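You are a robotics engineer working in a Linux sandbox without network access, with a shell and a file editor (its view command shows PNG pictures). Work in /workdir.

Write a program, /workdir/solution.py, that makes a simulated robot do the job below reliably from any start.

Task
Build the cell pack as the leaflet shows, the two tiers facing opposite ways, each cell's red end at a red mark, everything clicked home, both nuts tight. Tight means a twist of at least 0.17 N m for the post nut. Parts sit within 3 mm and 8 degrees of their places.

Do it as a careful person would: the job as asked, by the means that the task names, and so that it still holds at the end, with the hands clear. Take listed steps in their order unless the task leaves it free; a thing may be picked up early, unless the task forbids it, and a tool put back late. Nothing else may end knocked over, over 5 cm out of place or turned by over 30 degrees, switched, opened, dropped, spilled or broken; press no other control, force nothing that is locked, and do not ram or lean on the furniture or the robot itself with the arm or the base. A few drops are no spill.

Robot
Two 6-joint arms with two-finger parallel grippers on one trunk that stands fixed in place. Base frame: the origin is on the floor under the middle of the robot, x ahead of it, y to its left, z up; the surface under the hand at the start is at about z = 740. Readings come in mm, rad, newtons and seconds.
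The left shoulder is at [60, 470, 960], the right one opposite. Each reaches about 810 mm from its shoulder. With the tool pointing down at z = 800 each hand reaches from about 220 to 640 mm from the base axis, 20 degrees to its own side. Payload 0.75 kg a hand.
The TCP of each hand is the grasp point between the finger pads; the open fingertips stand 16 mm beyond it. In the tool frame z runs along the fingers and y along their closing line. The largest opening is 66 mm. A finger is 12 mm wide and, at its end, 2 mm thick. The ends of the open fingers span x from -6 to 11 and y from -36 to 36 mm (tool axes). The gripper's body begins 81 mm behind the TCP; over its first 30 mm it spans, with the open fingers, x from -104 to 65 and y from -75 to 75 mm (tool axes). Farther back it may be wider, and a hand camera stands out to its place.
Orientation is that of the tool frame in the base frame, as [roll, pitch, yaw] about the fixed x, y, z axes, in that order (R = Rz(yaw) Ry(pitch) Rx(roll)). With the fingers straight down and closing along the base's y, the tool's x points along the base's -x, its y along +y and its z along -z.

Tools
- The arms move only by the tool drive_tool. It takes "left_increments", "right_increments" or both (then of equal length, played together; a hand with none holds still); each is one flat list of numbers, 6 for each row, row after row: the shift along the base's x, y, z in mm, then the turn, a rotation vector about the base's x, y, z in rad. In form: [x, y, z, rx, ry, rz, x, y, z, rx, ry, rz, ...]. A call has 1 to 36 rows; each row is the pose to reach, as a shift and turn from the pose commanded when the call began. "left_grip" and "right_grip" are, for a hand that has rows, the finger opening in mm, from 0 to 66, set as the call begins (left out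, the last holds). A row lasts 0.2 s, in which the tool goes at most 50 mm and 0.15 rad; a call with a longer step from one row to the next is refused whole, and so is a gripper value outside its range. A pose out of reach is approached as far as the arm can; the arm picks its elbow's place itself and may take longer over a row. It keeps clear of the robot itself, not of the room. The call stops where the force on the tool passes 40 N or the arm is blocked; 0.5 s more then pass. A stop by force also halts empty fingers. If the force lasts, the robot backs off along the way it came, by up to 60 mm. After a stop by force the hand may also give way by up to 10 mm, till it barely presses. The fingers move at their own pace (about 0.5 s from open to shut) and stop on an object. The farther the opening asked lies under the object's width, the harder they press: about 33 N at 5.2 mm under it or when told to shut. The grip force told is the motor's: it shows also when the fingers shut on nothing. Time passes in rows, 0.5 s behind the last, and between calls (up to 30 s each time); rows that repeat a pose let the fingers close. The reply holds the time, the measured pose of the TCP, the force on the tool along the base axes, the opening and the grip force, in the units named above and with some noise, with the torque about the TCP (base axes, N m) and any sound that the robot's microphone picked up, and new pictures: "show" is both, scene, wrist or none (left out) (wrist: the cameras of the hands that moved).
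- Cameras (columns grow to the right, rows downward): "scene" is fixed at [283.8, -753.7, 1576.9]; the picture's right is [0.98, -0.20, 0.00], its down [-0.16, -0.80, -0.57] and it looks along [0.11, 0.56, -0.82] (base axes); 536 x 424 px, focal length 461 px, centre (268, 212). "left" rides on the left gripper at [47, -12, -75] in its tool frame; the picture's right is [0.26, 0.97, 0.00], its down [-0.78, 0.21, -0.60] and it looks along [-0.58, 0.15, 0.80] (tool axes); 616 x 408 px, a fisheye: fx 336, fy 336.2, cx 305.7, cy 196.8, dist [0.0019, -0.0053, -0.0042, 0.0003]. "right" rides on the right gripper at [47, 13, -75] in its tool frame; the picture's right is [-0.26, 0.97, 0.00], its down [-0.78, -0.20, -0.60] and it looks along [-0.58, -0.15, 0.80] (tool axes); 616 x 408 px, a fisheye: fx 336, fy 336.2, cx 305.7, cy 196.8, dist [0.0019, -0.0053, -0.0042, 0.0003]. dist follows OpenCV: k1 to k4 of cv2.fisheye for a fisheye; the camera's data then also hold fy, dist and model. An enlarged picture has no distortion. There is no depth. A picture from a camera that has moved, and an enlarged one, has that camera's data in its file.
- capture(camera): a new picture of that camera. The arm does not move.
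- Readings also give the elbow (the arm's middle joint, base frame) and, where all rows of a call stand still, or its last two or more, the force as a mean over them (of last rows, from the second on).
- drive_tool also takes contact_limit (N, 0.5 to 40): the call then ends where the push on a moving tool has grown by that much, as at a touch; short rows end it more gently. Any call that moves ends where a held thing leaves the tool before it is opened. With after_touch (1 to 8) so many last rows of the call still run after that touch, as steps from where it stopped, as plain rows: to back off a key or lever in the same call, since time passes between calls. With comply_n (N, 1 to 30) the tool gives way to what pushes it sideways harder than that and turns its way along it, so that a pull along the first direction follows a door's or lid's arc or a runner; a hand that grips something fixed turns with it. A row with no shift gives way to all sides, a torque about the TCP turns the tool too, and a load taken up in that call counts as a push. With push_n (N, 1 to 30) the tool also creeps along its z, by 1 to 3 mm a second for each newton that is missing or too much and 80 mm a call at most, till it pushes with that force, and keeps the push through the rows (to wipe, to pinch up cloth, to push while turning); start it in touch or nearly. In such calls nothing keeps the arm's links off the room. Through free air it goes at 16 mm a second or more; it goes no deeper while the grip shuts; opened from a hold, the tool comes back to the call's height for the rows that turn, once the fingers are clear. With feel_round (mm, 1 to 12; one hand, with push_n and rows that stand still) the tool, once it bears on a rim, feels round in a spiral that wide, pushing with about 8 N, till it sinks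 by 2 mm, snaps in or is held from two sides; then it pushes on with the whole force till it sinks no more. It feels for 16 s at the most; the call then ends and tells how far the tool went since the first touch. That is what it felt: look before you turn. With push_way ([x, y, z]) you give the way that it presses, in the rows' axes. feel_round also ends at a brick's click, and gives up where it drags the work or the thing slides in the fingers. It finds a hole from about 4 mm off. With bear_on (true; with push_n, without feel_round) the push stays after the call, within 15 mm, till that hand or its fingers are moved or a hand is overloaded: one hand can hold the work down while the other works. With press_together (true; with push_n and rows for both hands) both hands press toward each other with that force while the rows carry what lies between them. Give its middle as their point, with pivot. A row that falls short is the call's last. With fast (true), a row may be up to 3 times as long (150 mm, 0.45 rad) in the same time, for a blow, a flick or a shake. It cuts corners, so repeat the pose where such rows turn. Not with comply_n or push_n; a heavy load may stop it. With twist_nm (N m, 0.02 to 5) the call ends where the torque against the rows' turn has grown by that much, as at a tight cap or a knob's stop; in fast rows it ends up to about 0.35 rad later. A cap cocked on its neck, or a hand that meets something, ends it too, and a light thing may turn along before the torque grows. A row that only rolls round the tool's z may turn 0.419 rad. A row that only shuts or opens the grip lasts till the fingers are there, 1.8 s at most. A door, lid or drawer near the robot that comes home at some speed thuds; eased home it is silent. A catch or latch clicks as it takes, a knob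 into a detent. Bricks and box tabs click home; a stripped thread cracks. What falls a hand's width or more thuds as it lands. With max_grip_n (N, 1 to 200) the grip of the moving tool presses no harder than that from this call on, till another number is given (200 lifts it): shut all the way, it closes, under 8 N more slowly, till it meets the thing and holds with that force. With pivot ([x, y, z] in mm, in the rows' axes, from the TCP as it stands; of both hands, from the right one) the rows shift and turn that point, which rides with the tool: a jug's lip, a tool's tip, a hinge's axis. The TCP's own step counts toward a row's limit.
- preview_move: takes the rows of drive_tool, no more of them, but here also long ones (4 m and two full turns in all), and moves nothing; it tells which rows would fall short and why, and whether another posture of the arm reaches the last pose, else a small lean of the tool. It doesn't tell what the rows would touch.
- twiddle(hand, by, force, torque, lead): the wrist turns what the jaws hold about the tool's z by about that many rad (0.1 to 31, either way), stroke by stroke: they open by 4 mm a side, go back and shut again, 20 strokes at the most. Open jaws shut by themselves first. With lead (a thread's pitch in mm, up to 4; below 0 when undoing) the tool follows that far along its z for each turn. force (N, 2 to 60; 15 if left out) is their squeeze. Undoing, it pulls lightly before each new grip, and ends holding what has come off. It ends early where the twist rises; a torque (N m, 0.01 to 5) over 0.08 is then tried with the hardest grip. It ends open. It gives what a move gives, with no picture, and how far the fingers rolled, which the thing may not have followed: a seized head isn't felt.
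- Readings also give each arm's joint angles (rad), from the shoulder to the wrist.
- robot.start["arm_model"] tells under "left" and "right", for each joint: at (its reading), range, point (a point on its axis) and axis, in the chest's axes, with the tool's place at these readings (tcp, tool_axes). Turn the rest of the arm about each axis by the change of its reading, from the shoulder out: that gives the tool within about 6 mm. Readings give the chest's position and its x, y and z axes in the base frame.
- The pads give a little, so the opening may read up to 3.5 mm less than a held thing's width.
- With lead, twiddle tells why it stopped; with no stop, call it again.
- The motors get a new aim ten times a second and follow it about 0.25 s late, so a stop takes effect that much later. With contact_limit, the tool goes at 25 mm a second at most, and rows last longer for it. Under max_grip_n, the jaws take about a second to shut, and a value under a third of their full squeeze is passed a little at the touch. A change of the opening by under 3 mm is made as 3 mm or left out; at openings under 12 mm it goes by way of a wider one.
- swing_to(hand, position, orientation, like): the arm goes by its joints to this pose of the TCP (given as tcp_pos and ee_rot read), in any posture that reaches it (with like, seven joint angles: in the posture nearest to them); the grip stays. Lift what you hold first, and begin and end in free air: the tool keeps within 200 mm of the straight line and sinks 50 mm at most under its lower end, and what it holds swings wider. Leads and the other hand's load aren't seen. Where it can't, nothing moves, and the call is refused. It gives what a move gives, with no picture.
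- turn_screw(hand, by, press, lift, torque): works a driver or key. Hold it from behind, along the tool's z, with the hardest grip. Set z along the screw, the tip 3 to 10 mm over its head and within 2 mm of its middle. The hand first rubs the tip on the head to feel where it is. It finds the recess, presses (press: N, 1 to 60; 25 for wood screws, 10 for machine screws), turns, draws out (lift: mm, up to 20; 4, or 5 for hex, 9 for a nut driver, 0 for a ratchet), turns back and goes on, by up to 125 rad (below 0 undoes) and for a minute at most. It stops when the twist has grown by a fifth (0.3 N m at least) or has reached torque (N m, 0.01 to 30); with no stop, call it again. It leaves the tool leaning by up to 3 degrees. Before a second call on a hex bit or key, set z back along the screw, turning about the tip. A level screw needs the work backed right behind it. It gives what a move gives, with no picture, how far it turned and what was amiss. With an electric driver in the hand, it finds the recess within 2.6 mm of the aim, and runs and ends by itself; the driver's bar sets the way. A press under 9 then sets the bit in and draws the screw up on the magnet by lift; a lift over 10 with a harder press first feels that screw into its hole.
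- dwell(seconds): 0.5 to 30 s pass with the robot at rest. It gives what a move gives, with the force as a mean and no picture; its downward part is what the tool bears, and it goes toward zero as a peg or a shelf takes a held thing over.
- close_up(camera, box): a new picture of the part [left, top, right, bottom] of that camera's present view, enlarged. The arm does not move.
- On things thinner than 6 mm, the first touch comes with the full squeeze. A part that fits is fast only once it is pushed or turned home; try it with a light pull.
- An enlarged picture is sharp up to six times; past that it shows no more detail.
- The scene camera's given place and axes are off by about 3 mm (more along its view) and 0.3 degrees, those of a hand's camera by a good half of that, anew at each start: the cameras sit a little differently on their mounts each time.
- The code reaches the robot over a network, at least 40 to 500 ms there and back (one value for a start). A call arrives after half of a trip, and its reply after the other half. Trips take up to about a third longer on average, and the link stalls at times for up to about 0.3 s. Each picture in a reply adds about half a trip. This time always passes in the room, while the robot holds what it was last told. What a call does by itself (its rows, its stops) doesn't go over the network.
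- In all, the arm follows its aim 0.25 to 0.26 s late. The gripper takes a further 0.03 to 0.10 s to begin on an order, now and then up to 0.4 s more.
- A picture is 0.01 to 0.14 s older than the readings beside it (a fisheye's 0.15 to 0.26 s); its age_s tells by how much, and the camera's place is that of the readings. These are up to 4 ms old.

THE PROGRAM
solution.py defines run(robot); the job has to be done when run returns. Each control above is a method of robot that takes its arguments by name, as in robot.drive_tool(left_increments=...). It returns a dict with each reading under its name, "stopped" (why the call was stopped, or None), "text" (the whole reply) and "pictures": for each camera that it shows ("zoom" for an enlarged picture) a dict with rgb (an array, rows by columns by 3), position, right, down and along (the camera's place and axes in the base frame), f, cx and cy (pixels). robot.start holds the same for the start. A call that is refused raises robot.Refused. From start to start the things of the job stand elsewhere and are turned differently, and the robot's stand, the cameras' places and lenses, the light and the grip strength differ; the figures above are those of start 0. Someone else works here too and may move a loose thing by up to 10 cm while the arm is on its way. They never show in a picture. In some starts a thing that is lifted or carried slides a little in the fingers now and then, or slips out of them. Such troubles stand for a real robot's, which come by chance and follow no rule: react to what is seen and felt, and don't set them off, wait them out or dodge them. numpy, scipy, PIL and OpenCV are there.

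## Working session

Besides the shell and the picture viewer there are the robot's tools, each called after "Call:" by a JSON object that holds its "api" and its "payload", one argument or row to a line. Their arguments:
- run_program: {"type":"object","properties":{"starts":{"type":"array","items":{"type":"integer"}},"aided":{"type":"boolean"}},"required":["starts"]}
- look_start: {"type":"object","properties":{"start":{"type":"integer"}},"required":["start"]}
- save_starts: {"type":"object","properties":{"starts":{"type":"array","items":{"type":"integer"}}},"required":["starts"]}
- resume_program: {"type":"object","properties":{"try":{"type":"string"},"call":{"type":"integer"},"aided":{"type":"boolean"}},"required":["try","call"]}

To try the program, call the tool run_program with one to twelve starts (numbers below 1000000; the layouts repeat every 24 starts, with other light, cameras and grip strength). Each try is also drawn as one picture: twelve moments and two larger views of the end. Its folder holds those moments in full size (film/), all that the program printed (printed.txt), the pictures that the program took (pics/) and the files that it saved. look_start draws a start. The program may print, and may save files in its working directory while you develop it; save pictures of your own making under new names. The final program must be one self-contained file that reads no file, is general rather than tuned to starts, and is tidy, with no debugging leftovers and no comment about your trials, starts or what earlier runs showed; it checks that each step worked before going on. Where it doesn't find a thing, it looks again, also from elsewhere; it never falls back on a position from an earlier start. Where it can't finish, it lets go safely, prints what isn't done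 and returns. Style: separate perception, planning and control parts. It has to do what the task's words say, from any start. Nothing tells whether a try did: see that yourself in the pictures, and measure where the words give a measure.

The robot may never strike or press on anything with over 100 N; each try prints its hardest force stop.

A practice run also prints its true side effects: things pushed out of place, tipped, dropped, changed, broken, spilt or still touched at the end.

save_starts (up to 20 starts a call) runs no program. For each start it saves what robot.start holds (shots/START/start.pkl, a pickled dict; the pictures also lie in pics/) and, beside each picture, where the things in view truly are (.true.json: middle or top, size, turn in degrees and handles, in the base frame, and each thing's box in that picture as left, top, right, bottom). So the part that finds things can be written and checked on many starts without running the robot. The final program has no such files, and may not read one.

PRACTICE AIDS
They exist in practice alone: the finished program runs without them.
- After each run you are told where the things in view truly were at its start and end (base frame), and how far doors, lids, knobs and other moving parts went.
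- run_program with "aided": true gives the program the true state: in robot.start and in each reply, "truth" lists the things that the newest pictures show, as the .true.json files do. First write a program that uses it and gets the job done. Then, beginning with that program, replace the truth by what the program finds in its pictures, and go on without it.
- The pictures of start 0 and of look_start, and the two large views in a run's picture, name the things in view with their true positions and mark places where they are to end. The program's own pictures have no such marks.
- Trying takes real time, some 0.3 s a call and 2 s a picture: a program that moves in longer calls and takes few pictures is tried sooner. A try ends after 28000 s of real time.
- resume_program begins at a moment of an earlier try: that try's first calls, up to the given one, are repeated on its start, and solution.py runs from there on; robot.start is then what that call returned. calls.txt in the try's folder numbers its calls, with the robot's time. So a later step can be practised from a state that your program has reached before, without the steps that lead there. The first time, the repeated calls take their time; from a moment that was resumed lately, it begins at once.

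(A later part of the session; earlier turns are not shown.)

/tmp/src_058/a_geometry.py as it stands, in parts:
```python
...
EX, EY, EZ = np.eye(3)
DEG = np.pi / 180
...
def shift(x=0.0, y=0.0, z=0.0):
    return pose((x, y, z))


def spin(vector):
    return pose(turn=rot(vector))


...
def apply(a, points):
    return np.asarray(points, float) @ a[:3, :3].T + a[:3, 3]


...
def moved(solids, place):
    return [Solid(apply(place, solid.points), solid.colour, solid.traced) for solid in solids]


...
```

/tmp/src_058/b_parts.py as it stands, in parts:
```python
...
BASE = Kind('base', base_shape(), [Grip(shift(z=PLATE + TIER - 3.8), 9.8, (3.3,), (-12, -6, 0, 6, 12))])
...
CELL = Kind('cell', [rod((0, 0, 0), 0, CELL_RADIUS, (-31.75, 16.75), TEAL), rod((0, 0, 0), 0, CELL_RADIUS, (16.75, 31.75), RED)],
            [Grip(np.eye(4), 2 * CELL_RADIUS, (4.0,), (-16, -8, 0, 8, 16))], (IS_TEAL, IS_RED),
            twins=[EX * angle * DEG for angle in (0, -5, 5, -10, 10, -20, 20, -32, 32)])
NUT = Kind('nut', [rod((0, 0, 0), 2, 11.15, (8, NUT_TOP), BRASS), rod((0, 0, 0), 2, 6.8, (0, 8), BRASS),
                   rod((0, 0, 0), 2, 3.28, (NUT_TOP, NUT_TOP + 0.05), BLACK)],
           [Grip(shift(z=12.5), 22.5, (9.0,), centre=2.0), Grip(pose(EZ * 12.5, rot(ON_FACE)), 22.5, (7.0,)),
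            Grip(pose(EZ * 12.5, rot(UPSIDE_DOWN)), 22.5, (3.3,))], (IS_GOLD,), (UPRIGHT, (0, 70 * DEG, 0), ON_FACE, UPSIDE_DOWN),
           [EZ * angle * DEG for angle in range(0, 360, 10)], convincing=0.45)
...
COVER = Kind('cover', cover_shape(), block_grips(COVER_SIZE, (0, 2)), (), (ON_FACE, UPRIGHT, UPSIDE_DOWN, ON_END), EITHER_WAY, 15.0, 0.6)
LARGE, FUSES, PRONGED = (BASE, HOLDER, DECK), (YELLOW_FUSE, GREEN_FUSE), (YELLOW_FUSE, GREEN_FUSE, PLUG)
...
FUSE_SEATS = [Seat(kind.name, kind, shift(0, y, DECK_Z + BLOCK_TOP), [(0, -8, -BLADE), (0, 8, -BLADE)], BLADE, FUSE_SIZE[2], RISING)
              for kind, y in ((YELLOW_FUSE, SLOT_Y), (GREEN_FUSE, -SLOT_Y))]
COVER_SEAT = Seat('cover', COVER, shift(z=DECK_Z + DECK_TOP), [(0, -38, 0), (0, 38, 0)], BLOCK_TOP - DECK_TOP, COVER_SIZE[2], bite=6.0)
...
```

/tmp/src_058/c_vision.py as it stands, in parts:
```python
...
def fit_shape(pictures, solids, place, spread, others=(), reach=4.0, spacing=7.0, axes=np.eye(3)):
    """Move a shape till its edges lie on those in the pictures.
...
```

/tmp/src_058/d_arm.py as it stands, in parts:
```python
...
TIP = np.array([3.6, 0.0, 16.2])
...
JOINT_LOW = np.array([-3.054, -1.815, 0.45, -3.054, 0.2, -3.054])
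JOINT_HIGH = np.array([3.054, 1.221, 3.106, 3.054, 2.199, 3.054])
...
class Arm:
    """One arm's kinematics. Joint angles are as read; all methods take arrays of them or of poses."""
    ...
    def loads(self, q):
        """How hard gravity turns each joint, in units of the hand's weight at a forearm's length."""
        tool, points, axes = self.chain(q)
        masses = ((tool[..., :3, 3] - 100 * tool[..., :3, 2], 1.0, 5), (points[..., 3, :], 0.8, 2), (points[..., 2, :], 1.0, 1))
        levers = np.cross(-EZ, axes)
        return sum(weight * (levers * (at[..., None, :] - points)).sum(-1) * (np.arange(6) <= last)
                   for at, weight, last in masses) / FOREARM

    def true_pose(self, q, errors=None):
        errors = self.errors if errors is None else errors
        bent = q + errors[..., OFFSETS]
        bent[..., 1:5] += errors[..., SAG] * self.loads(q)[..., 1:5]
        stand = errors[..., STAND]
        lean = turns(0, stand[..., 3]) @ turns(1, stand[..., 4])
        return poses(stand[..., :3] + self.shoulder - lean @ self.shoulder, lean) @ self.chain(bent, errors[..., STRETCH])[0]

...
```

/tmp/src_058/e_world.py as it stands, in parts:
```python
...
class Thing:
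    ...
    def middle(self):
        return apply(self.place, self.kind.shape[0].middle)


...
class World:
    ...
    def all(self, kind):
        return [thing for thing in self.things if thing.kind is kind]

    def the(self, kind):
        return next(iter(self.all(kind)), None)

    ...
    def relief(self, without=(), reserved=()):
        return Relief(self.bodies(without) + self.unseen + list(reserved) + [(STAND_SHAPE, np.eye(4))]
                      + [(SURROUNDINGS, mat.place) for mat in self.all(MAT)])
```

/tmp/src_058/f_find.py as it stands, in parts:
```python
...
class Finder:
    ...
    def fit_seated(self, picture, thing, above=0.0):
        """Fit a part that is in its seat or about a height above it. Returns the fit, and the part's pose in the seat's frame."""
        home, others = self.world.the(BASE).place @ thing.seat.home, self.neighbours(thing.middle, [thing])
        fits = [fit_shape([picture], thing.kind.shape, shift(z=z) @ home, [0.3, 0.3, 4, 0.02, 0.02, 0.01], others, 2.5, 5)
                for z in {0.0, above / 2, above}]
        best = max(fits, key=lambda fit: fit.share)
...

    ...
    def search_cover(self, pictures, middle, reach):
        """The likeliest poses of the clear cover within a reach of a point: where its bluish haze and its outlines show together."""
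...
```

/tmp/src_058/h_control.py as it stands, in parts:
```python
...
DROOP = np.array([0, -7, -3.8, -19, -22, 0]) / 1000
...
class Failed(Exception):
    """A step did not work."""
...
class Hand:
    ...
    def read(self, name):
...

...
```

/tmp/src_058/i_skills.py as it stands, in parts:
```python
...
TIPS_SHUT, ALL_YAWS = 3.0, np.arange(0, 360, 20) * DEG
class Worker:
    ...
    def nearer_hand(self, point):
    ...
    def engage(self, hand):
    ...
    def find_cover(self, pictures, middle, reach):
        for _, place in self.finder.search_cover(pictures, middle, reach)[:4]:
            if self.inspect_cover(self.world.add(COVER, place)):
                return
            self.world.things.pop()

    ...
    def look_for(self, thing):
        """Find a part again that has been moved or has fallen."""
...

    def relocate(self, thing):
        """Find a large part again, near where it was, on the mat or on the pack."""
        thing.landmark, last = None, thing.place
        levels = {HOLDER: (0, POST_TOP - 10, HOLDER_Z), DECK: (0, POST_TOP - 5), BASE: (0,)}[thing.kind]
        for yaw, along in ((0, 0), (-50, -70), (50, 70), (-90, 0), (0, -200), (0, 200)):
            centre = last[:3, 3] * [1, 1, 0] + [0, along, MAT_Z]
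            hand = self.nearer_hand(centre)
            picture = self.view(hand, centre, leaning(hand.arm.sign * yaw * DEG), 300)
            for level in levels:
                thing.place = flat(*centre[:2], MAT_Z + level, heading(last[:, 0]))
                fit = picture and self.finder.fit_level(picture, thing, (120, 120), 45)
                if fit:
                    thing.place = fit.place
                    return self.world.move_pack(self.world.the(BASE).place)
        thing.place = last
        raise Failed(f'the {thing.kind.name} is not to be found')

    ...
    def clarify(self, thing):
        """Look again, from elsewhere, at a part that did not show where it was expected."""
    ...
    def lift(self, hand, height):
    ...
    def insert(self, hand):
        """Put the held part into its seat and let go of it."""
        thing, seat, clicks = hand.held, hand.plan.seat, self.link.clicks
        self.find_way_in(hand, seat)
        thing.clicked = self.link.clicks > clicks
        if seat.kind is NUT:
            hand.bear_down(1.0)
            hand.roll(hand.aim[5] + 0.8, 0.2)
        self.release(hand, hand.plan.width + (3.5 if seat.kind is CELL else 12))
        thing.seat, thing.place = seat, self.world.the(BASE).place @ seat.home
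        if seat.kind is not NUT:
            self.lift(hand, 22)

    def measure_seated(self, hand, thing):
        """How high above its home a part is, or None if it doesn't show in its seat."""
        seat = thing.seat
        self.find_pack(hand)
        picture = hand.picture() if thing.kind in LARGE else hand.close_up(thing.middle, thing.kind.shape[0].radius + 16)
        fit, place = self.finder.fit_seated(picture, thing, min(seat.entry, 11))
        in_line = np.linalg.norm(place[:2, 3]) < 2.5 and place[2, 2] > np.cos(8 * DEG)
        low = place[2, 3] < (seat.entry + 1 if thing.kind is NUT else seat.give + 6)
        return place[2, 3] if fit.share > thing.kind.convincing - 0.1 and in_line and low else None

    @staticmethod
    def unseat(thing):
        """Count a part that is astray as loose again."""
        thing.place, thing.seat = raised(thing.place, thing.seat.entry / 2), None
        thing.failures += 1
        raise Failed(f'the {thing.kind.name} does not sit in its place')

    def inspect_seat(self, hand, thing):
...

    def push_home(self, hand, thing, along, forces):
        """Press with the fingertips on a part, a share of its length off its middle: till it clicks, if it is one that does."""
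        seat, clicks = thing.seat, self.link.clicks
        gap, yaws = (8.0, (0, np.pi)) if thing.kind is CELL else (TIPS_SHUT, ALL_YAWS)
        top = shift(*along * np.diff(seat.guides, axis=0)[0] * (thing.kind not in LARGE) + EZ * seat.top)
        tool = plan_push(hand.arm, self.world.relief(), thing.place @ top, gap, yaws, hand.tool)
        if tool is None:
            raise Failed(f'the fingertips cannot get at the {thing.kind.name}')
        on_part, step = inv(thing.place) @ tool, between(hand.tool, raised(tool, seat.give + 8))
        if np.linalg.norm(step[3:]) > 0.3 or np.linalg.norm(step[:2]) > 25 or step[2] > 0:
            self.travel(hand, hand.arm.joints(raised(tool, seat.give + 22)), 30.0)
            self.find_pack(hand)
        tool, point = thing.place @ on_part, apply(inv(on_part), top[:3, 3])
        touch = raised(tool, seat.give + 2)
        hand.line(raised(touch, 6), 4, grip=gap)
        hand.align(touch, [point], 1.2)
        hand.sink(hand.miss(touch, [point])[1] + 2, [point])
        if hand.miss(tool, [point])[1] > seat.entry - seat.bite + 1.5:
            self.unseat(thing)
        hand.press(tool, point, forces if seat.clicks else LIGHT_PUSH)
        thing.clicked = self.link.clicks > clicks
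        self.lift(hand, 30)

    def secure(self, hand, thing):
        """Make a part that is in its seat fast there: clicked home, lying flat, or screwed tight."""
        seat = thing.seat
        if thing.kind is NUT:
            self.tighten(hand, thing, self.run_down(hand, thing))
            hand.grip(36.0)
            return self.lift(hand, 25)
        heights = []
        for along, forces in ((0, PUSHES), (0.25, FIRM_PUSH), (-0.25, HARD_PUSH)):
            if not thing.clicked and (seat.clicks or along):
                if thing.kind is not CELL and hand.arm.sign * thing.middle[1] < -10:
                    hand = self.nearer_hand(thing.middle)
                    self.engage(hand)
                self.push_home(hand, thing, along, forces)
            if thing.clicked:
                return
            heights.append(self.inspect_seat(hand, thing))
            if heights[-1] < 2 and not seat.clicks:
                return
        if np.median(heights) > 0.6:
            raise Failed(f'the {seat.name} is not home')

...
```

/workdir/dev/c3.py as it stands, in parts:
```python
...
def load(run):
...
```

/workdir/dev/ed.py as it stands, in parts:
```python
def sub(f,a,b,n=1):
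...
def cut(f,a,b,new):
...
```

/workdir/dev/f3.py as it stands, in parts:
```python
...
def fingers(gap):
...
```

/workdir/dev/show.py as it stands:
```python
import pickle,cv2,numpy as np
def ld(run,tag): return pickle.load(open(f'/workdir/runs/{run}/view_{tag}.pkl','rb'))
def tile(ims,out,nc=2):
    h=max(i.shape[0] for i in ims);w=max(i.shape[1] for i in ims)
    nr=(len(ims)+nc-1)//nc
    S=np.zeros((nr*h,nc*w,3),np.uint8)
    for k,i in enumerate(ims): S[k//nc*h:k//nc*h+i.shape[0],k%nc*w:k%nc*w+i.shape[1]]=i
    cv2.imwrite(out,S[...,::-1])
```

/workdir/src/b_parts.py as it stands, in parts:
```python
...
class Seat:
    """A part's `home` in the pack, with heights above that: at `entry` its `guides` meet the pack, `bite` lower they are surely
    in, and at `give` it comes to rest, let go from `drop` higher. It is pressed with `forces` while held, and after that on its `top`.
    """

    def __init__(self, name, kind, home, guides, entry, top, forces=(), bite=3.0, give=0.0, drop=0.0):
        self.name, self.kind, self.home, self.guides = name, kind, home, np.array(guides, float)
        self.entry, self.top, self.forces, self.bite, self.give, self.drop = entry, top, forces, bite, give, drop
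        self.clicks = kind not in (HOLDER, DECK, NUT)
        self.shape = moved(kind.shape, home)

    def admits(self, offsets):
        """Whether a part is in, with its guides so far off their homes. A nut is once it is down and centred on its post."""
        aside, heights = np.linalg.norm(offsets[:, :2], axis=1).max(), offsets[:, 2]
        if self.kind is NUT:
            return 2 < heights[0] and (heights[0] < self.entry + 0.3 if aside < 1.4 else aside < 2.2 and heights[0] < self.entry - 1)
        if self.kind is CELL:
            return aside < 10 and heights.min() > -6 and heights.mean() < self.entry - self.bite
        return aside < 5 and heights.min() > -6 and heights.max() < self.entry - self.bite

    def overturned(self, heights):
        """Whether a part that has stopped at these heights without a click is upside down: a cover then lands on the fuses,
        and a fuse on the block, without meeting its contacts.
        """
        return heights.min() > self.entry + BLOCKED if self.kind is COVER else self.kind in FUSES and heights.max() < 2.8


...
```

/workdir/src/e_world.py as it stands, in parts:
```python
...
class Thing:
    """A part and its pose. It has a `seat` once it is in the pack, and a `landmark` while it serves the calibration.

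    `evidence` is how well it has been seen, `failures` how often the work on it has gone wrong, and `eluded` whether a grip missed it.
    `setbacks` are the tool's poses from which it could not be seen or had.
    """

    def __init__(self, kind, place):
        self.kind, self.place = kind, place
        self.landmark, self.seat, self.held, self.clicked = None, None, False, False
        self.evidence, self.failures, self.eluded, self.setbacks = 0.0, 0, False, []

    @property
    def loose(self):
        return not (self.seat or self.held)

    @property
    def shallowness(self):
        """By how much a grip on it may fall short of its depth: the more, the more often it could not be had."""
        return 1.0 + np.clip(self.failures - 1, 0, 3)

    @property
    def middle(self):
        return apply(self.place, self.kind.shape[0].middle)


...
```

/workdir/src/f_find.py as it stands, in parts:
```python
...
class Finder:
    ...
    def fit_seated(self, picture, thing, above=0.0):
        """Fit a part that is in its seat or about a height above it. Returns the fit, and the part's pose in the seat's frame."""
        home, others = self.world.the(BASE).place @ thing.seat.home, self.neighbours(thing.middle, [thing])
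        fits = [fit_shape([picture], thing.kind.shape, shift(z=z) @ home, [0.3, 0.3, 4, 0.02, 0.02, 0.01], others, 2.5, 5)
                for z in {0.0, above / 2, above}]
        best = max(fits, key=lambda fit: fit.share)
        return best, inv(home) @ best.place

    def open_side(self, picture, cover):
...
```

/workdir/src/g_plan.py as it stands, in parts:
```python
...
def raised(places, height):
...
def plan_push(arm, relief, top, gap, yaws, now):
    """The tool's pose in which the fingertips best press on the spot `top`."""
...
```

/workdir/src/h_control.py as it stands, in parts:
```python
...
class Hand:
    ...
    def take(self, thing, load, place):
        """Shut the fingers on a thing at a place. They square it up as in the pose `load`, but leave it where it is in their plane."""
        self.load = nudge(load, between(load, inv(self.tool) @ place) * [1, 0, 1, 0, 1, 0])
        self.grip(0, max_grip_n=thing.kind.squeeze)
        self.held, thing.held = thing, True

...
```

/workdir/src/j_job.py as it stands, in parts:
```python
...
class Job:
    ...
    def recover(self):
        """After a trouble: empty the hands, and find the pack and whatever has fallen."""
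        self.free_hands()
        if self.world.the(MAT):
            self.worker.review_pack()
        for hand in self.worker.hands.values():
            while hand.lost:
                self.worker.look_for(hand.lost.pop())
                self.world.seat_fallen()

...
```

```bash
cd /workdir; cat dev/ed.py; cat > /tmp/e1.py <<'E'
exec(open('/workdir/dev/ed.py').read())
sub('b','''        self.shape = moved(kind.shape, home)
''','''        self.shape = moved(kind.shape, home)
        self.perches = [shift(0, 2 * side, entry / 2) @ spin(EX * -side * 10 * DEG) for side in (-1, 1) if kind is COVER]
''')
sub('b','''It is pressed with `forces` while held, and after that on its `top`.
''','''It is pressed with `forces` while held, and after that on its `top`.
    `perches` are the poses, from its home, in which it may stay with one end up on the seat's rim.
''')
sub('e','''    `setbacks` are the tool's poses from which it could not be seen or had.''','''    `setbacks` are the tool's poses from which it could not be seen or had, and `origin` is where it was last taken from.''')
sub('e','''        self.kind, self.place = kind, place
        self.landmark''','''        self.kind, self.place, self.origin = kind, place, place
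        self.landmark''')
sub('h','''        self.held, thing.held = thing, True''','''        self.held, thing.held, thing.origin = thing, True, place''')
sub('f','''        """Fit a part that is in its seat or about a height above it. Returns the fit, and the part's pose in the seat's frame."""''',
'''        """Fit a part that is in its seat, on its rim or about a height above it. Returns the fit, and the pose in the seat's frame."""''')
sub('f','''        fits = [fit_shape([picture], thing.kind.shape, shift(z=z) @ home, [0.3, 0.3, 4, 0.02, 0.02, 0.01], others, 2.5, 5)
                for z in {0.0, above / 2, above}]
''','''        fits = [fit_shape([picture], thing.kind.shape, shift(z=z) @ home, [0.3, 0.3, 4, 0.02, 0.02, 0.01], others, 2.5, 5)
                for z in {0.0, above / 2, above}]
        fits += [fit_shape([picture], thing.kind.shape, home @ perch, [0.3, 1.5, 2, 0.02, 0.02, 0.01], others, 2.5, 5)
                 for perch in thing.seat.perches]
''')
sub('i','''        for _, place in self.finder.search_cover(pictures, middle, reach)[:4]:
            if''','''        places = [place for _, place in self.finder.search_cover(pictures, middle, reach)[:4]]
        if all(map(self.world.seated_in, FUSE_SEATS)):
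            places.append(raised(self.world.the(BASE).place @ COVER_SEAT.home, 3))
        for place in places:
            if''')
sub('i','''    def relocate(self, thing):''','''    def trace(self, thing):
        """Find a part that has slipped from the fingers. The clear cover, lost close over its origin or its seat, is first sought there."""
        for place in (thing.origin, self.world.the(BASE).place @ COVER_SEAT.home):
            if thing.kind is COVER and np.linalg.norm(thing.place[:3, 3] - place[:3, 3]) < 45:
                thing.place = place
                return self.clarify(thing)
        self.look_for(thing)

    def relocate(self, thing):''')
sub('j','''self.worker.look_for(hand.lost.pop())''','''self.worker.trace(hand.lost.pop())''')
sub('i','''        fit, place = self.finder.fit_seated(picture, thing, min(seat.entry, 11))
        in_line = np.linalg.norm(place[:2, 3]) < 2.5 and place[2, 2] > np.cos(8 * DEG)
        low = place[2, 3] < (seat.entry + 1 if thing.kind is NUT else seat.give + 6)
        return place[2, 3] if fit.share > thing.kind.convincing - 0.1 and in_line and low else None

    @staticmethod
    def unseat(thing):
        """Count a part that is astray as loose again."""
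        thing.place, thing.seat = raised(thing.place, thing.seat.entry / 2), None
''','''        fit, place = self.finder.fit_seated(picture, thing, min(seat.entry, 11))
        shows, level = fit.share > thing.kind.convincing - 0.1, place[2, 2] > np.cos(6 * DEG)
        if shows and seat.perches and not level:
            self.unseat(thing, fit.place)
        low = place[2, 3] < (seat.entry + 1 if thing.kind is NUT else seat.give + 6)
        return place[2, 3] if shows and level and low and np.linalg.norm(place[:2, 3]) < 2.5 else None

    @staticmethod
    def unseat(thing, place=None):
        """Count a part that is astray as loose again, at the place where it was seen or else a little over its home."""
        thing.place, thing.seat = raised(thing.place, thing.seat.entry / 2) if place is None else place, None
''')
cut('i','''    def push_home(self, hand, thing, along, forces):''','''        on_part, step =''','''    def push_stance(self, hand, thing, top, gap, yaws):
        """The hand for pressing on a spot, and its tool's pose: the one at work if it can, but the nearer one for a part on the deck."""
        first = self.nearer_hand(thing.middle) if thing.kind is not CELL and abs(thing.middle[1]) > 10 else hand
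        for hand in sorted(self.hands.values(), key=lambda other: other is not first):
            tool = plan_push(hand.arm, self.world.relief(), thing.place @ top, gap, yaws, hand.tool)
            if tool is not None:
                self.engage(hand)
                return hand, tool
        raise Failed(f'the fingertips cannot get at the {thing.kind.name}')

    def push_home(self, hand, thing, along, forces):
        """Press with the fingertips on a part, a share of its length off its middle, till it clicks if it does. Returns the hand used."""
        seat, clicks = thing.seat, self.link.clicks
        gap, yaws = (8.0, (0, np.pi)) if thing.kind is CELL else (TIPS_SHUT, ALL_YAWS)
        top = shift(*along * np.diff(seat.guides, axis=0)[0] * (thing.kind not in LARGE) + EZ * seat.top)
        hand, tool = self.push_stance(hand, thing, top, gap, yaws)
''')
sub('i','''        thing.clicked = self.link.clicks > clicks
        self.lift(hand, 30)
''','''        thing.clicked = self.link.clicks > clicks
        self.lift(hand, 30)
        return hand
''')
sub('i','''                if thing.kind is not CELL and hand.arm.sign * thing.middle[1] < -10:
                    hand = self.nearer_hand(thing.middle)
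                    self.engage(hand)
                self.push_home(hand, thing, along, forces)''','''                hand = self.push_home(hand, thing, along, forces)''')
E
python3 /tmp/e1.py; grep -n "def push_stance" -A36 src/i_skills.py
```

```text
def sub(f,a,b,n=1):
    f=f if '/' in f else [g for g in __import__('glob').glob('/workdir/src/*.py') if g.split('/')[-1].startswith(f)][0]
    s=open(f).read();assert a in s,(f,a);open(f,'w').write(s.replace(a,b,n))
def cut(f,a,b,new):
    "replace from the text a up to (not including) the text b; b None = end"
    f=f if '/' in f else [g for g in __import__('glob').glob('/workdir/src/*.py') if g.split('/')[-1].startswith(f)][0]
    s=open(f).read();i=s.index(a);j=len(s) if b is None else s.index(b,i+1);open(f,'w').write(s[:i]+new+s[j:])
532:    def push_stance(self, hand, thing, top, gap, yaws):
533-        """The hand for pressing on a spot, and its tool's pose: the one at work if it can, but the nearer one for a part on the deck."""
534-        first = self.nearer_hand(thing.middle) if thing.kind is not CELL and abs(thing.middle[1]) > 10 else hand
535-        for hand in sorted(self.hands.values(), key=lambda other: other is not first):
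536-            tool = plan_push(hand.arm, self.world.relief(), thing.place @ top, gap, yaws, hand.tool)
537-            if tool is not None:
538-                self.engage(hand)
539-                return hand, tool
540-        raise Failed(f'the fingertips cannot get at the {thing.kind.name}')
541-
542-    def push_home(self, hand, thing, along, forces):
543-        """Press with the fingertips on a part, a share of its length off its middle, till it clicks if it does. Returns the hand used."""
544-        seat, clicks = thing.seat, self.link.clicks
545-        gap, yaws = (8.0, (0, np.pi)) if thing.kind is CELL else (TIPS_SHUT, ALL_YAWS)
546-        top = shift(*along * np.diff(seat.guides, axis=0)[0] * (thing.kind not in LARGE) + EZ * seat.top)
547-        hand, tool = self.push_stance(hand, thing, top, gap, yaws)
548-        on_part, step = inv(thing.place) @ tool, between(hand.tool, raised(tool, seat.give + 8))
549-        if np.linalg.norm(step[3:]) > 0.3 or np.linalg.norm(step[:2]) > 25 or step[2] > 0:
550-            self.travel(hand, hand.arm.joints(raised(tool, seat.give + 22)), 30.0)
551-            self.find_pack(hand)
552-        tool, point = thing.place @ on_part, apply(inv(on_part), top[:3, 3])
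553-        touch = raised(tool, seat.give + 2)
554-        hand.line(raised(touch, 6), 4, grip=gap)
555-        hand.align(touch, [point], 1.2)
556-        hand.sink(hand.miss(touch, [point])[1] + 2, [point])
557-        if hand.miss(tool, [point])[1] > seat.entry - seat.bite + 1.5:
558-            self.unseat(thing)
559-        hand.press(tool, point, forces if seat.clicks else LIGHT_PUSH)
560-        thing.clicked = self.link.clicks > clicks
561-        self.lift(hand, 30)
562-        return hand
563-
564-    def secure(self, hand, thing):
565-        """Make a part that is in its seat fast there: clicked home, lying flat, or screwed tight."""
566-        seat = thing.seat
567-        if thing.kind is NUT:
568-            self.tighten(hand, thing, self.run_down(hand, thing))
```

```bash
cd /workdir; for s in 123 125 131 126 129; do echo "=== $s"; grep -n "FAILED" runs/058_start$s/log.txt | cut -c1-120; done; f=runs/058_start123/log.txt; n=$(grep -n "to plug" $f | head -1 | cut -d: -f1); sed -n "$n,\$p" $f | grep -v "pack True\|unsteady\|text" | cut -c1-150 | head -110
```

```text
=== 123
280: 1119 c669 FAILED the fuse deck slipped out of the fingers
520: 2114 c1276 FAILED the plug does not go into its place
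523: 2123 c1281 FAILED the plug slipped out of the fingers
=== 125
323: 1500 c850 FAILED the pack does not show clearly
=== 131
223:  962 c559 FAILED the cell does not sit in its place
=== 126
54:  405 c203 FAILED the fingers did not get hold of the base
=== 129
178:  892 c468 FAILED the upper holder slipped out of the fingers
238: 1119 c597 FAILED the cell slipped out of the fingers
 1926 c1176 approach r plug(280 -66 746 y0 e30) cost 2.43 tilts 44 45 w 16.80 28.80 to plug
 1933 c1181   measure plug 0.95 143 [-0.06 -0.71  0.58  0.46  0.23 -0.2 ]
 1933 c1181   seen [-0.55 -1.33  0.36  0.18 -0.22 -0.18] ok
 1938 c1184   grasp miss [-0.47 -0.61 -1.22  0.18  0.09  0.23] gap 15.90 32.90
 1950 c1191   held 0.88 73 [ 5.91  1.05 -2.79  1.1   7.82  0.54]
 1955 c1195   held 0.92 71 [-0.   -0.01  0.01  0.07  0.07  0.02]
 1959 c1197   align 2.10 -> 0.30 in 1, above 7.8
 1961 c1198   sink 14.84 [ 0.81  0.46 -1.05] F [-6.1, -9.2, 13.1]
 1964 c1200   press 3 [ 1.8   1.97 11.91] from [ 1.67  1.88 11.79] tilt37 [-5. -5. 15.]
 1983 c1202   !feel [ 2.85  2.38 -0.78  1.96 -1.83  0.61]
 1984 c1204   held 0.92 70 [-0.05 -0.03 -0.01  0.01 -0.24 -0.02]
 1984 c1204   enter plug [0. 0.] [15.5 15.9] aside 7.6 !!
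 1987 c1208   held 0.92 70 [-0.04  0.03  0.01 -0.13 -0.11 -0.06]
 1992 c1212   held 0.92 70 [ 0.03 -0.02  0.02  0.09  0.13  0.05]
 1993 c1213   align 0.28 -> 0.28 in 0, above 7.3
 1996 c1214   sink 14.27 [ 0.32 -0.38 -1.86] F [-9.0, -13.6, 12.8]
 1999 c1216   press 3 [ 1.36  1.29 10.39] from [ 1.18  1.48 10.41] tilt37 [-0.  6. 17.]
 2007 c1217 STOPPED drive_tool stopped in row 2 (right hand): it sank and bears again, or is held from two sides; the commanded pose is now t
 2008 c1218   !feel [-1.62 -1.67 -7.36  1.78 -3.12  0.19]
 2009 c1220   held 0.92 69 [-0.61  0.   -0.13 -0.   -2.05 -0.37]
 2009 c1220   enter plug [-0.56 -0.57] [7.4  7.66] aside 0.6 !!
 2012 c1224   held 0.92 69 [ 0.07 -0.03  0.03  0.07  0.22  0.05]
 2016 c1228   held 0.92 69 [ 0.   -0.02  0.02  0.09  0.05  0.04]
 2020 c1230   align 0.75 -> 0.20 in 1, above 7.0
 2022 c1231   sink 14.04 [ 0.46  0.04 -1.26] F [-5.6, -5.0, 12.2]
 2025 c1233   press 3 [ 1.41  1.48 10.97] from [ 1.11  1.62 10.78] tilt39 [ 0.  7. 18.]
 2044 c1235   !feel [ 1.39  1.62 -0.05  1.59 -1.52  1.25]
 2045 c1237   held 0.89 67 [-0.01 -0.03  0.01 -0.03 -0.08  0.11]
 2045 c1237   enter plug [-0.56 -0.57] [15.8  16.17] aside 4.9 !!
 2048 c1241   held 0.87 65 [-0.04  0.05 -0.   -0.2  -0.15 -0.06]
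 2053 c1245   held 0.92 69 [ 0.03 -0.01  0.03  0.03  0.14 -0.  ]
 2057 c1248   align 1.21 -> 0.23 in 2, above 7.1
 2059 c1249   sink 14.09 [-0.44 -1.23 -8.24] F [-0.3, -0.3, 6.6]
 2062 c1251   press 3 [0.1  0.41 3.88] from [0.21 0.39 3.85] tilt39 [-2.  2. 11.]
 2081 c1253   !feel [-1.33  0.05 -0.94  1.49 -1.94 -2.5 ]
 2082 c1255   held 0.93 71 [ 0.64  0.03  0.14  0.56  1.66 -0.99]
 2082 c1255   enter plug [-1.12 -1.14] [7.99 8.12] aside 1.5 !!
 2086 c1259   held 0.93 71 [ 0.06 -0.06  0.02  0.25  0.27  0.05]
 2090 c1263   held 0.83 70 [-0.   -0.06  0.01  0.2   0.01  0.08]
 2096 c1267   align 0.94 -> 0.33 in 3, above 5.6
 2098 c1268   sink 12.56 [ 0.05 -1.07 -6.52] F [-0.1, 0.4, 6.6]
 2100 c1270   press 3 [0.66 0.25 3.58] from [0.42 0.23 4.04] tilt37 [ 1.  4. 11.]
 2110 c1271 STOPPED drive_tool stopped in row 2 (right hand): it sank and bears again, or is held from two sides; the commanded pose is now t
 2111 c1272   !feel [-2.34 -0.5  -2.02  1.37 -2.37  0.25]
 2112 c1274   held 0.92 70 [ 0.88  0.05  0.19 -0.31  2.24  0.44]
 2112 c1274   enter plug [-1.12 -1.14] [6.52 6.72] aside 1.2 !!
 2114 c1276 FAILED the plug does not go into its place
 2123 c1281 STOPPED drive_tool stopped in row 14 (right hand): the force on the tool passed its limit at 52 N (the readings are from after th
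 2123 c1281   let go plug 0.00
 2123 c1281 FAILED the plug slipped out of the fingers
 2133 c1287   pack False [0. 0. 0. 0. 0. 0.] [469.4   12.03 750.57]
 2133 c1287   pack False [0. 0. 0. 0. 0. 0.] [469.4   12.03 750.57]
 2133 c1287   pack False [0. 0. 0. 0. 0. 0.] [469.4   12.03 750.57]
 2133 c1287 !! relocate base(469 12 759 y-1 e0)
 2148 c1292 !! look_for plug(417 -92 850 y60 e29)
 2178 c1303 approach r plug(426 -68 827 y-11 e10) cost 2.49 tilts 8 8 w 9.90 21.90 to [294.   -54.65 748.4 ]
 2186 c1306 !! clarify plug(426 -68 827 y-11 e10)
 2186 c1306 !! look_for plug(426 -68 827 y-11 e10)
 2211 c1316   seen [0. 0. 0. 0. 0. 0.] REPLAN
 2211 c1316 approach r plug(426 -68 827 y25 e10) cost 2.58 tilts 14 15 w 9.90 21.90 to [294.   -54.65 748.4 ]
 2222 c1320   measure plug 0.63 104 [-2.2   6.96 -5.47 55.92 -2.92 -5.75]
 2222 c1320   seen [-2.2   6.96 -5.47 55.92 -2.92 -5.75] REPLAN
 2222 c1320 approach r plug(425 -65 829 y-93 e10) cost 1.70 tilts 5 30 w 9.90 21.90 to plug
 2231 c1324   measure plug 0.99 125 [-0.03  7.07 -1.53 34.8  -1.51  2.44]
 2231 c1324   seen [ 0.45  5.36 -1.59 35.34 -2.75 -0.61] REPLAN
 2231 c1324 approach r plug(425 -66 830 y-94 e12) cost 0.00 tilts 0 1 w 16.80 28.80 to plug
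 2238 c1328   measure plug 0.96 124 [-0.07 -0.45 -0.22 -1.35 -0.94  0.3 ]
 2238 c1328   seen [ 0.07  0.09 -0.27 -0.72  0.59  0.16] ok
 2243 c1331   grasp miss [-0.26  0.02 -2.61 -0.11  0.02  0.33] gap 15.90 32.70
 2250 c1338   held 0.95 95 [-0.2  -0.34  0.1   0.31  1.1   0.04]
 2254 c1342   held 0.96 98 [-0.06 -0.04  0.21  0.01  0.13  0.02]
 2260 c1346   align 1.38 -> 0.27 in 3, above 6.0
 2262 c1347   sink 12.95 [ -1.66  -1.27 -11.49] F [-4.4, -5.1, 3.1]
 2264 c1350   held 0.97 71 [-0.02  0.03  0.02 -0.07  0.08 -0.07]
 2264 c1350   enter plug [0. 0.] [0.68 0.65] aside 0.1 
 2269 c1353   press 11 [-0.35  0.11 -0.63] from [0.01 0.12 0.67] tilt1 [ 8. 10. 18.]
 2269 c1353   let go plug 15.90
 2270 c1354   released plug(422 -66 828 y87 e26) in pack [-28.4  -55.92  67.97   0.    -0.28   0.33] gap 28.90
 2272 c1356 == checkpoint plug
 2282 c1361 == checkpoint away
```

```bash
cd /workdir; cat dev/tr.py; python3 dev/tr.py 058_start123 1274 1283 | cut -c1-220; python3 dev/vv.py 058_start123:1195,1204r,1274r,1287r
```

```text
exec(open('/workdir/dev/lib.py').read())
run=sorted(glob.glob(f'/workdir/runs/{sys.argv[1]}*'))[0];D=pickle.load(open(run+'/dev.pkl','rb'))
A={}
for s,(e,g) in D['arms'].items(): A[s]=Arm(s,g);A[s].errors=e
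a,b=int(sys.argv[2]),int(sys.argv[3])
for c,s,aim,q,F,held,aims in D['trace']:
    if a<=c<=b:
        T=A[s].true_pose(q);print(c,s[0],'tip',apply(T,TIP).round(1),'z',T[:3,2],'y',T[:3,1],'F',F[:3].round(0),held,len(aims))
        if len(sys.argv)>4: print(np.array([np.r_[apply(A[s].true_pose(x-DROOP*A[s].loads(x)),TIP),A[s].true_pose(x)[:3,2]] for x in aims[:8]]))
1275 r tip [434.9 -44.9 829. ] z [ 0.62 -0.04 -0.78] y [-0.05 -1.    0.01] F [  5.   7. -21.] plug 3
1278 r tip [428.8 -48.6 829.5] z [ 0.59 -0.08 -0.8 ] y [-0.07 -1.    0.04] F [  8.  12. -27.] plug 5
1280 r tip [425.4 -50.1 829.2] z [ 0.57 -0.09 -0.81] y [-0.09 -1.    0.04] F [  3.   2. -20.] plug 3
1283 r tip [412.5 -88.1 879.8] z [-0.04  0.1  -0.99] y [-0.49 -0.87 -0.07] F [-0. -0. -8.] None 5
```

View /workdir/v/a.png

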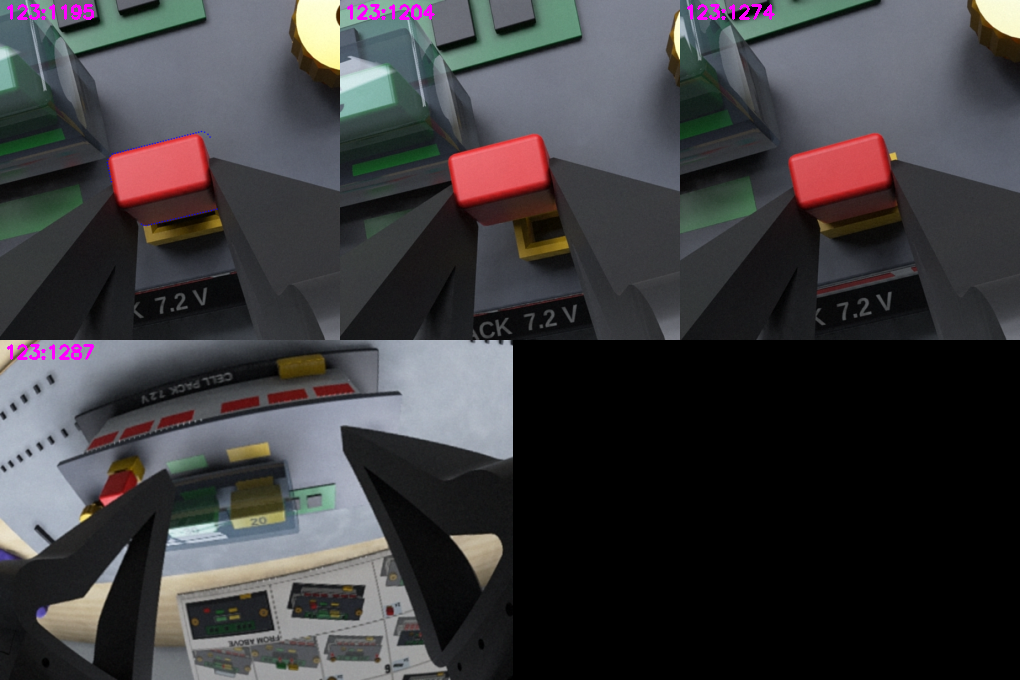

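```bash
cd /workdir; f=runs/058_start123/log.txt; awk '{c=substr($2,2)+0} c>=1184 && c<=1287' $f | grep "text\|unsteady\|pack" | cut -c1-200 | head -40; cat > /tmp/t.py <<'E'
exec(open('/workdir/dev/lib.py').read())
D=pickle.load(open('/workdir/runs/058_start123/dev.pkl','rb'))
A={}
for s,(e,g) in D['arms'].items(): A[s]=Arm(s,g);A[s].errors=e
for c,s,aim,q,F,held,aims in D['trace']:
    if 1194<=c<=1203 or 1247<=c<=1250 or 1266<=c<=1283:
        print(c,'q',q.round(3),'lead',((aim-q-DROOP*A[s].loads(q))*1000).round(),'F',F[:3].round(),'tip',apply(A[s].true_pose(q),TIP).round(1))
print(JOINT_LOW,JOINT_HIGH)
E
python3 /tmp/t.py
```

```text
 1952 c1192   pack True [ 0.2   0.7   0.53 -0.12  0.04  0.51] [469.18  11.52 750.51]
 1957 c1196   pack True [-0.8  -0.23 -0.02 -0.15  0.19  0.08] [468.38  11.29 750.49]
 1982 c1201   text ['the right tool went since the first touch: [-0.2, -1.7, -0.2]']
 1988 c1209   pack True [ 0.45  0.3   0.    0.18  0.02 -0.01] [468.84  11.59 750.49]
 1993 c1213   pack True [-0.01 -0.43  0.18 -0.13 -0.06  0.01] [468.82  11.17 750.67]
 2007 c1217   text ['the right tool went since the first touch: [-2.1, -1.8, -7.9]']
 2013 c1225   pack True [ 0.49  0.64 -0.14  0.07 -0.07  0.02] [469.31  11.8  750.52]
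 2018 c1229   pack True [-0.06  0.11 -0.06 -0.01  0.01 -0.01] [469.25  11.91 750.46]
 2043 c1234   text ['the right tool went since the first touch: [-1.1, -2.0, -0.1]']
 2050 c1242   pack True [ 0.44  0.04 -0.1   0.12 -0.05  0.03] [469.69  11.95 750.37]
 2054 c1246   pack True [-0.07 -0.26 -0.09 -0.16  0.03  0.  ] [469.63  11.69 750.28]
 2080 c1252   text ['the right tool went since the first touch: [-1.6, 0.0, -1.0]']
 2087 c1260   pack True [ 0.33  0.13  0.23  0.07 -0.1  -0.13] [469.95  11.82 750.5 ]
 2091 c1264   pack True [-0.55  0.22  0.07 -0.04  0.21  0.05] [469.4   12.03 750.57]
 2110 c1271   text ['the right tool went since the first touch: [-1.9, -0.6, -1.8]', 'heard: snap']
 2133 c1287   pack False [0. 0. 0. 0. 0. 0.] [469.4   12.03 750.57]
 2133 c1287   pack False [0. 0. 0. 0. 0. 0.] [469.4   12.03 750.57]
 2133 c1287   pack False [0. 0. 0. 0. 0. 0.] [469.4   12.03 750.57]
1194 q [ 1.05  0.69  1.38 -0.71  0.9  -1.67] lead [ -2.  24. -12.   4.   6.  -5.] F [-6. -8.  2.] tip [439.4 -43.8 837.2]
1196 q [ 1.05  0.69  1.38 -0.71  0.9  -1.67] lead [ -2.  23. -11.   4.   6.  -5.] F [-5. -7.  3.] tip [439.5 -43.7 837.2]
1197 q [ 1.05  0.69  1.37 -0.71  0.9  -1.68] lead [  1. -15.   3.  -4.  -5.   5.] F [ 3.  4. -4.] tip [440.1 -41.5 839.4]
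1198 q [ 1.05  0.7   1.37 -0.73  0.9  -1.67] lead [-2. 44.  2. 12. -0. -4.] F [-6. -9. 13.] tip [440.8 -41.  838.3]
1199 q [ 1.05  0.7   1.37 -0.73  0.9  -1.67] lead [ -2.  42.  18.  12. -13.   8.] F [-5. -5. 15.] tip [440.8 -40.9 838.3]
1200 q [ 1.05  0.7   1.37 -0.73  0.9  -1.67] lead [-0.  0. -0.  1. -0. -3.] F [ 2.  2. -2.] tip [440.9 -40.9 838.5]
1201 q [ 1.05  0.69  1.4  -0.78  0.85 -1.61] lead [  0.   6. -30.  54.  52. -61.] F [ 4. 10.  9.] tip [443.9 -37.8 837.9]
1203 q [ 1.05  0.69  1.4  -0.78  0.85 -1.61] lead [-0.  0. -0.  2. -1. -3.] F [ 1.  1. -1.] tip [444.1 -38.  838.2]
1247 q [ 1.06  0.69  1.4  -0.78  0.89 -1.62] lead [-1.  4.  4.  2. -6. -0.] F [-2. -6. -0.] tip [440.3 -41.8 838.6]
1248 q [ 1.06  0.69  1.4  -0.78  0.89 -1.62] lead [-2.  9.  4. -3.  2.  1.] F [ 0. -0.  1.] tip [440.3 -42.2 838.7]
1249 q [ 1.06  0.71  1.4  -0.78  0.89 -1.61] lead [-1. 32.  0.  6.  2. -5.] F [-0. -0.  7.] tip [439.9 -43.3 830.4]
1250 q [ 1.06  0.71  1.4  -0.79  0.88 -1.6 ] lead [-3. 28. 13. 16. -8.  3.] F [-2.  2. 11.] tip [440.  -43.1 829.6]
1266 q [ 1.05  0.7   1.36 -0.72  0.92 -1.65] lead [ 0.  8.  4.  4.  1. -1.] F [ 2. -1.  1.] tip [439.4 -41.6 837.7]
1267 q [ 1.05  0.7   1.36 -0.72  0.93 -1.65] lead [-2. 13.  3. -2.  3. -3.] F [2. 6. 2.] tip [439.3 -42.3 837.2]
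1268 q [ 1.05  0.72  1.36 -0.72  0.92 -1.65] lead [ 0. 33. -0.  6.  3. -1.] F [-0.  0.  7.] tip [439.4 -43.2 830.6]
1269 q [ 1.05  0.72  1.36 -0.73  0.92 -1.64] lead [-2. 29. 13. 15. -8.  2.] F [ 1.  4. 11.] tip [439.5 -43.4 829.7]
1270 q [ 1.05  0.72  1.36 -0.73  0.92 -1.64] lead [-1.  0. -0.  2. -0. -2.] F [0. 7. 3.] tip [439.5 -43.2 830.2]
1271 q [ 1.06  0.7   1.42 -0.81  0.88 -1.55] lead [ 0. 27.  6.  3. -0.  0.] F [ 0.  1. -1.] tip [437.6 -43.4 828.7]
1273 q [ 1.06  0.7   1.42 -0.81  0.87 -1.55] lead [-0.  0. -1.  1.  1. -2.] F [ 3.  3. -1.] tip [437.6 -43.5 828.7]
1275 q [ 1.06  0.7   1.41 -0.78  0.9  -1.58] lead [ -0. -53.  -3.  -7.   8. -11.] F [  5.   7. -21.] tip [434.9 -44.9 829. ]
1278 q [ 1.07  0.7   1.39 -0.72  0.94 -1.63] lead [ -2. -80. -10.  -8.  14. -21.] F [  8.  12. -27.] tip [428.8 -48.6 829.5]
1280 q [ 1.07  0.7   1.38 -0.69  0.96 -1.64] lead [  0. -48.  -8.  -8.  12. -19.] F [  3.   2. -20.] tip [425.4 -50.1 829.2]
1283 q [ 0.78  0.61  1.22  0.15  1.27 -1.91] lead [  0. -22. -10.  -1.   5.   5.] F [-0. -0. -8.] tip [412.5 -88.1 879.8]
[-3.05 -1.81  0.45 -3.05  0.2  -3.05] [3.05 1.22 3.11 3.05 2.2  3.05]
```

```bash
cd /workdir; grep -oh "heard[^']*" runs/05[0-8]*/log.txt | sort | uniq -c | sort -rn | head; cat dev/held3.py 2>/dev/null | head -50; ls dev
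```

```text
    550 heard: snap
      2 heard: thud
      1 heard: pop
exec(open('/workdir/dev/held2.py').read().split("if __name__")[0])
import time
for run,p,w,t in loadheld('gree'):
    if '96' not in run or p.number<1145 or p.number>1185: continue
    F=Finder(w,[p.arm]);others,axes=F.neighbours(t.middle,[t]),p.tool[:3,:3];R=np.kron(np.eye(2),axes.T);res=[];t0=time.time()
    for dx,dz,turned in product((-4,0,4),(-4,0,4),(-.4,-.2,0,.2,.4)):
        about=shift(*apply(p.tool,TIP));fit=Fit(shift(*axes@[dx,0,dz])@about@spin(axes[:,1]*turned)@inv(about)@t.place)
        for reach in (4,1.5): fit=fit_shape([p],t.kind.shape,fit.place,[2,1,1,.03,.1,.03],others,reach,5,axes)
        res.append((fit.share,fit.count,overlap(F,p,t,fit.place),R@six(t.place,fit.place),(dx,dz,turned),inv(p.tool)@fit.place))
    res.sort(key=lambda r:-r[0]*r[1])
    print(run,p.number,time.time()-t0,'prior',six(np.eye(4),inv(p.tool)@t.place))
    for r in res[:6]: print('   %.2f %d o%.2f'%r[:3],r[3],r[4],'tip in part',apply(inv(r[5]),TIP))
G.pkl
base0.py
bias.py
bias2.py
bias3.py
build.py
c1.py
c1_009_start0.pkl
c1_009_start5.pkl
c2.py
c3.py
cams0.pkl
cov.pkl
cov.py
cr.py
dims.py
droop.py
e1.py
ed.py
ent.py
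f1.py
f2.py
f3.py
fitmodel.py
fuses.py
held.py
held2.py
held3.py
held4.py
held5.py
held6.py
heldcover.py
hooks.py
hs.py
j1.pkl
j1.py
kin.py
lab1.py
lab2.py
labp.py
lib.py
m0.py
m1.py
m2.py
m3.py
m4.py
m5.py
m6.py
mc.py
mock.py
nuts.py
pf.py
pg.py
pl1.pkl
pl2.pkl
plot.py
plugs.py
pr.py
rel.py
show.py
shv.py
shv2.py
snaps.py
stopg.py
sum.py
t0.py
t1.py
t2.py
t3.py
t4.py
t5.py
t6.py
t7.py
t8.py
tr.py
u1.py
u2.py
u3.py
u4.py
u5.py
u6.py
u7.py
v.py
vv.py
wp.py
x1.py
x2.py
x3.py
x4.py
x5.py
x6.py
x7.py
x8.py
x9.py
xlib.py
```

```bash
cd /workdir; cat dev/held2.py | head -40; cat dev/held6.py | head -40; sed -n '/^def fit_shape/,/^def search_shape/p' src/c_vision.py
```

```text
exec(open('/workdir/dev/lib.py').read())
def loadheld(name):
    for run,d,k in pickle.load(open('/tmp/held_%s.pkl'%name,'rb')):
        p=HandPicture.__new__(HandPicture);p.__dict__.update(d);s,g,e=d['arm'];p.arm=Arm(s,g);p.arm.errors=e;p.rgb=cv2.imdecode(d['rgb'],1);p.recalibrate()
        w=mkworld(p.world);t=w.things[k];t.held=True;yield run,p,w,t
def six(a,b): return between(a,b)*[1,1,1,57.3,57.3,57.3]
def overlap(F,p,t,place):
    kind=t.kind;px=corners(np.arange(0,p.width,4),np.arange(0,p.height,4),[0])[:,:2];rays=p.rays(px);v=inv(p.camera)
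    col=cast([(kind.shape,v@place)]+p.screens+[(s,v@a) for s,a in F.neighbours(t.middle,[t])],rays)[1]
    want=np.array([TINT_OF.get(tuple(c.astype(int)))==kind.tints[0] for c in col]);own=np.isfinite(cast([(kind.shape[:1],v@place)],rays)[0])&want
    seen=tints(p.sample(px,p.rgb)[None])[0,:,kind.tints[0]]
    return seen[own].sum()/(own.sum()+seen[~want].sum()+1e-6)
if __name__=='__main__':
  for run,p,w,t in loadheld(sys.argv[1]):
    F=Finder(w,[p.arm]);others,axes=F.neighbours(t.middle,[t]),p.tool[:3,:3];R=np.kron(np.eye(2),axes.T);res=[]
    for slid,turned in ((0,0),(4,0),(8,0),(2,.2),(2,-.2)):
        about=shift(*apply(p.tool,TIP));fit=Fit(shift(z=-slid)@about@spin(axes[:,1]*turned)@inv(about)@t.place)
        for reach in (4,1.5): fit=fit_shape([p],t.kind.shape,fit.place,[2,1,1,.03,.1,.03],others,reach,5,axes)
        res.append((fit.share,fit.count,overlap(F,p,t,fit.place),R@six(t.place,fit.place)))
    print(run[:3],run[9:],p.number,'tilt%.0f'%(np.arccos(-p.tool[2,2])/DEG),' | '.join('%.2f %d o%.2f (%.1f %.1f %.0f)'%(s,c,o,d[0],d[2],d[4]) for s,c,o,d in res[:3]+res[3:]*int(res[0][0]<.8)))
exec(open("/workdir/dev/held5.py").read().rsplit("\nif __name__",1)[0])
def hyps(F,p,t,H):
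    kind,others,axes=t.kind,F.neighbours(t.middle,[t]),p.tool[:3,:3];about=shift(*apply(p.tool,TIP));out=[]
    for slid,turned,reaches in H:
        fit=Fit(shift(z=-slid)@about@spin(axes[:,1]*turned)@inv(about)@t.place)
        for r in reaches: fit=fit_shape([p],kind.shape,fit.place,[2,1,1,.03,.1,.03],others,r,5,axes)
        fit.tint=F.tinted_share(p,kind,fit.place,others)[0];d=between(t.place,fit.place);fit.far=np.linalg.norm(d[:3])+20*np.linalg.norm(d[3:]);out.append(fit)
    return out
W=(4,1.5)
def make(pen,pw,gate=.8):
    def f(F,p,t):
        fits=hyps(F,p,t,[(0,0,W),(0,0,[1.5])])
        if max(x.share for x in fits)<gate: fits+=hyps(F,p,t,[(4,0,W),(8,0,W),(2,.2,W),(2,-.2,W)])
        return max(fits,key=lambda x:x.share**pw*x.count*(.2+x.tint)/(1+pen*x.far))
    return f
def chain(fitter,only=''):
    R={};T={}
    for key,seq in S:
        if len(seq)<3 or not key[1].startswith(only): continue
        L=inv(seq[0][0].tool)@seq[0][2].place;row=[];T[key]=[]
        for p,w,t in seq[:4]:
            keep=t.place;t.place=p.tool@L;f=fitter(Finder(w,[p.arm]),p,t);d=inv(t.place)@f.place;t.place=keep
            s=np.sign((inv(L)[:3,2])[0]);tip=apply(d,(0,0,-BLADE))-(0,0,-BLADE);L=inv(p.tool)@f.place
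            T[key].append((f.share,s*tip[0],tip[2],s*six(np.eye(4),d)[4]));row.append('%.2f %4.1f %4.1f %4.1f'%T[key][-1])
        R[key]=' | '.join(row)
    for k in R:
        a=np.abs(T[k])
        if a[:2,1:3].max()>1.3 or a[2:,1].max()>3 or a[2:,2].max()>1.6: print('  ',k[0][:3],k[0][9:].rjust(3),k[1][0],R[k])
def fit_shape(pictures, solids, place, spread, others=(), reach=4.0, spacing=7.0, axes=np.eye(3)):
    """Move a shape till its edges lie on those in the pictures.

    `spread` is how far the guess `place` may be off (six standard deviations, along and about `axes`),
    `reach` how far the search for edges begins (mm).
    """
    guess, prior = place, np.kron(np.eye(2), axes) / np.square(spread) @ np.kron(np.eye(2), axes).T
    result = Fit(place)
    for stage in (1.0, 0.7, 0.4, 0.2, 0.1):
        found = []
        for picture in pictures:
            view = inv(picture.camera)
            points, normal, change = visible_edges(picture, solids, view @ place,
                                                   [(s, view @ p) for s, p in others] + picture.screens, spacing)
            if len(points):
                seen = apply(view @ place, points)
                scale = picture.focal[0] / np.median(np.linalg.norm(seen, axis=1))
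                pixels, limit = picture.project(seen), max(2.5, reach * stage * scale)
                offset, clarity, tinted = match_edges(picture, pixels, normal, change, limit)
                found.append((picture, points, normal, (pixels * normal).sum(1) + offset,
                              clarity * np.where(tinted, 1, 0.4), np.where(tinted, 1, 0.4), limit))
        if not found:
            return Fit(guess)
        for inner in range(4):
            matrix, vector, good, total, count = np.zeros((6, 6)), np.zeros(6), 0.0, 0.0, 0
            for picture, points, normal, target, weight, worth, limit in found:
                world = apply(place, points)
                pixels = picture.pixels(world)
                rate = np.stack([((picture.pixels(world + 0.01 * e) - pixels) * normal).sum(1) for e in np.eye(3)], 1)
                rate = np.hstack([rate, np.cross(world - place[:3, 3], rate)]) / 0.01
                miss = target - (pixels * normal).sum(1)
                trust = weight / (1 + (miss / max(0.8, limit / (2 + inner))) ** 2) ** 2 / 4
                matrix += rate.T @ (rate * trust[:, None])
                vector += rate.T @ (trust * miss)
                close = (np.abs(miss) < 1.5) & (weight > 0)
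                good, total, count = good + worth[close].sum(), total + worth.sum(), count + int(close.sum())
            place = nudge(place, np.linalg.solve(matrix + prior, vector + prior @ between(place, guess)))
        result = Fit(place, good / total, count, matrix)
    return result


def search_shape(picture, solids, place, level, size, reach, yaws, step, others=()):
```

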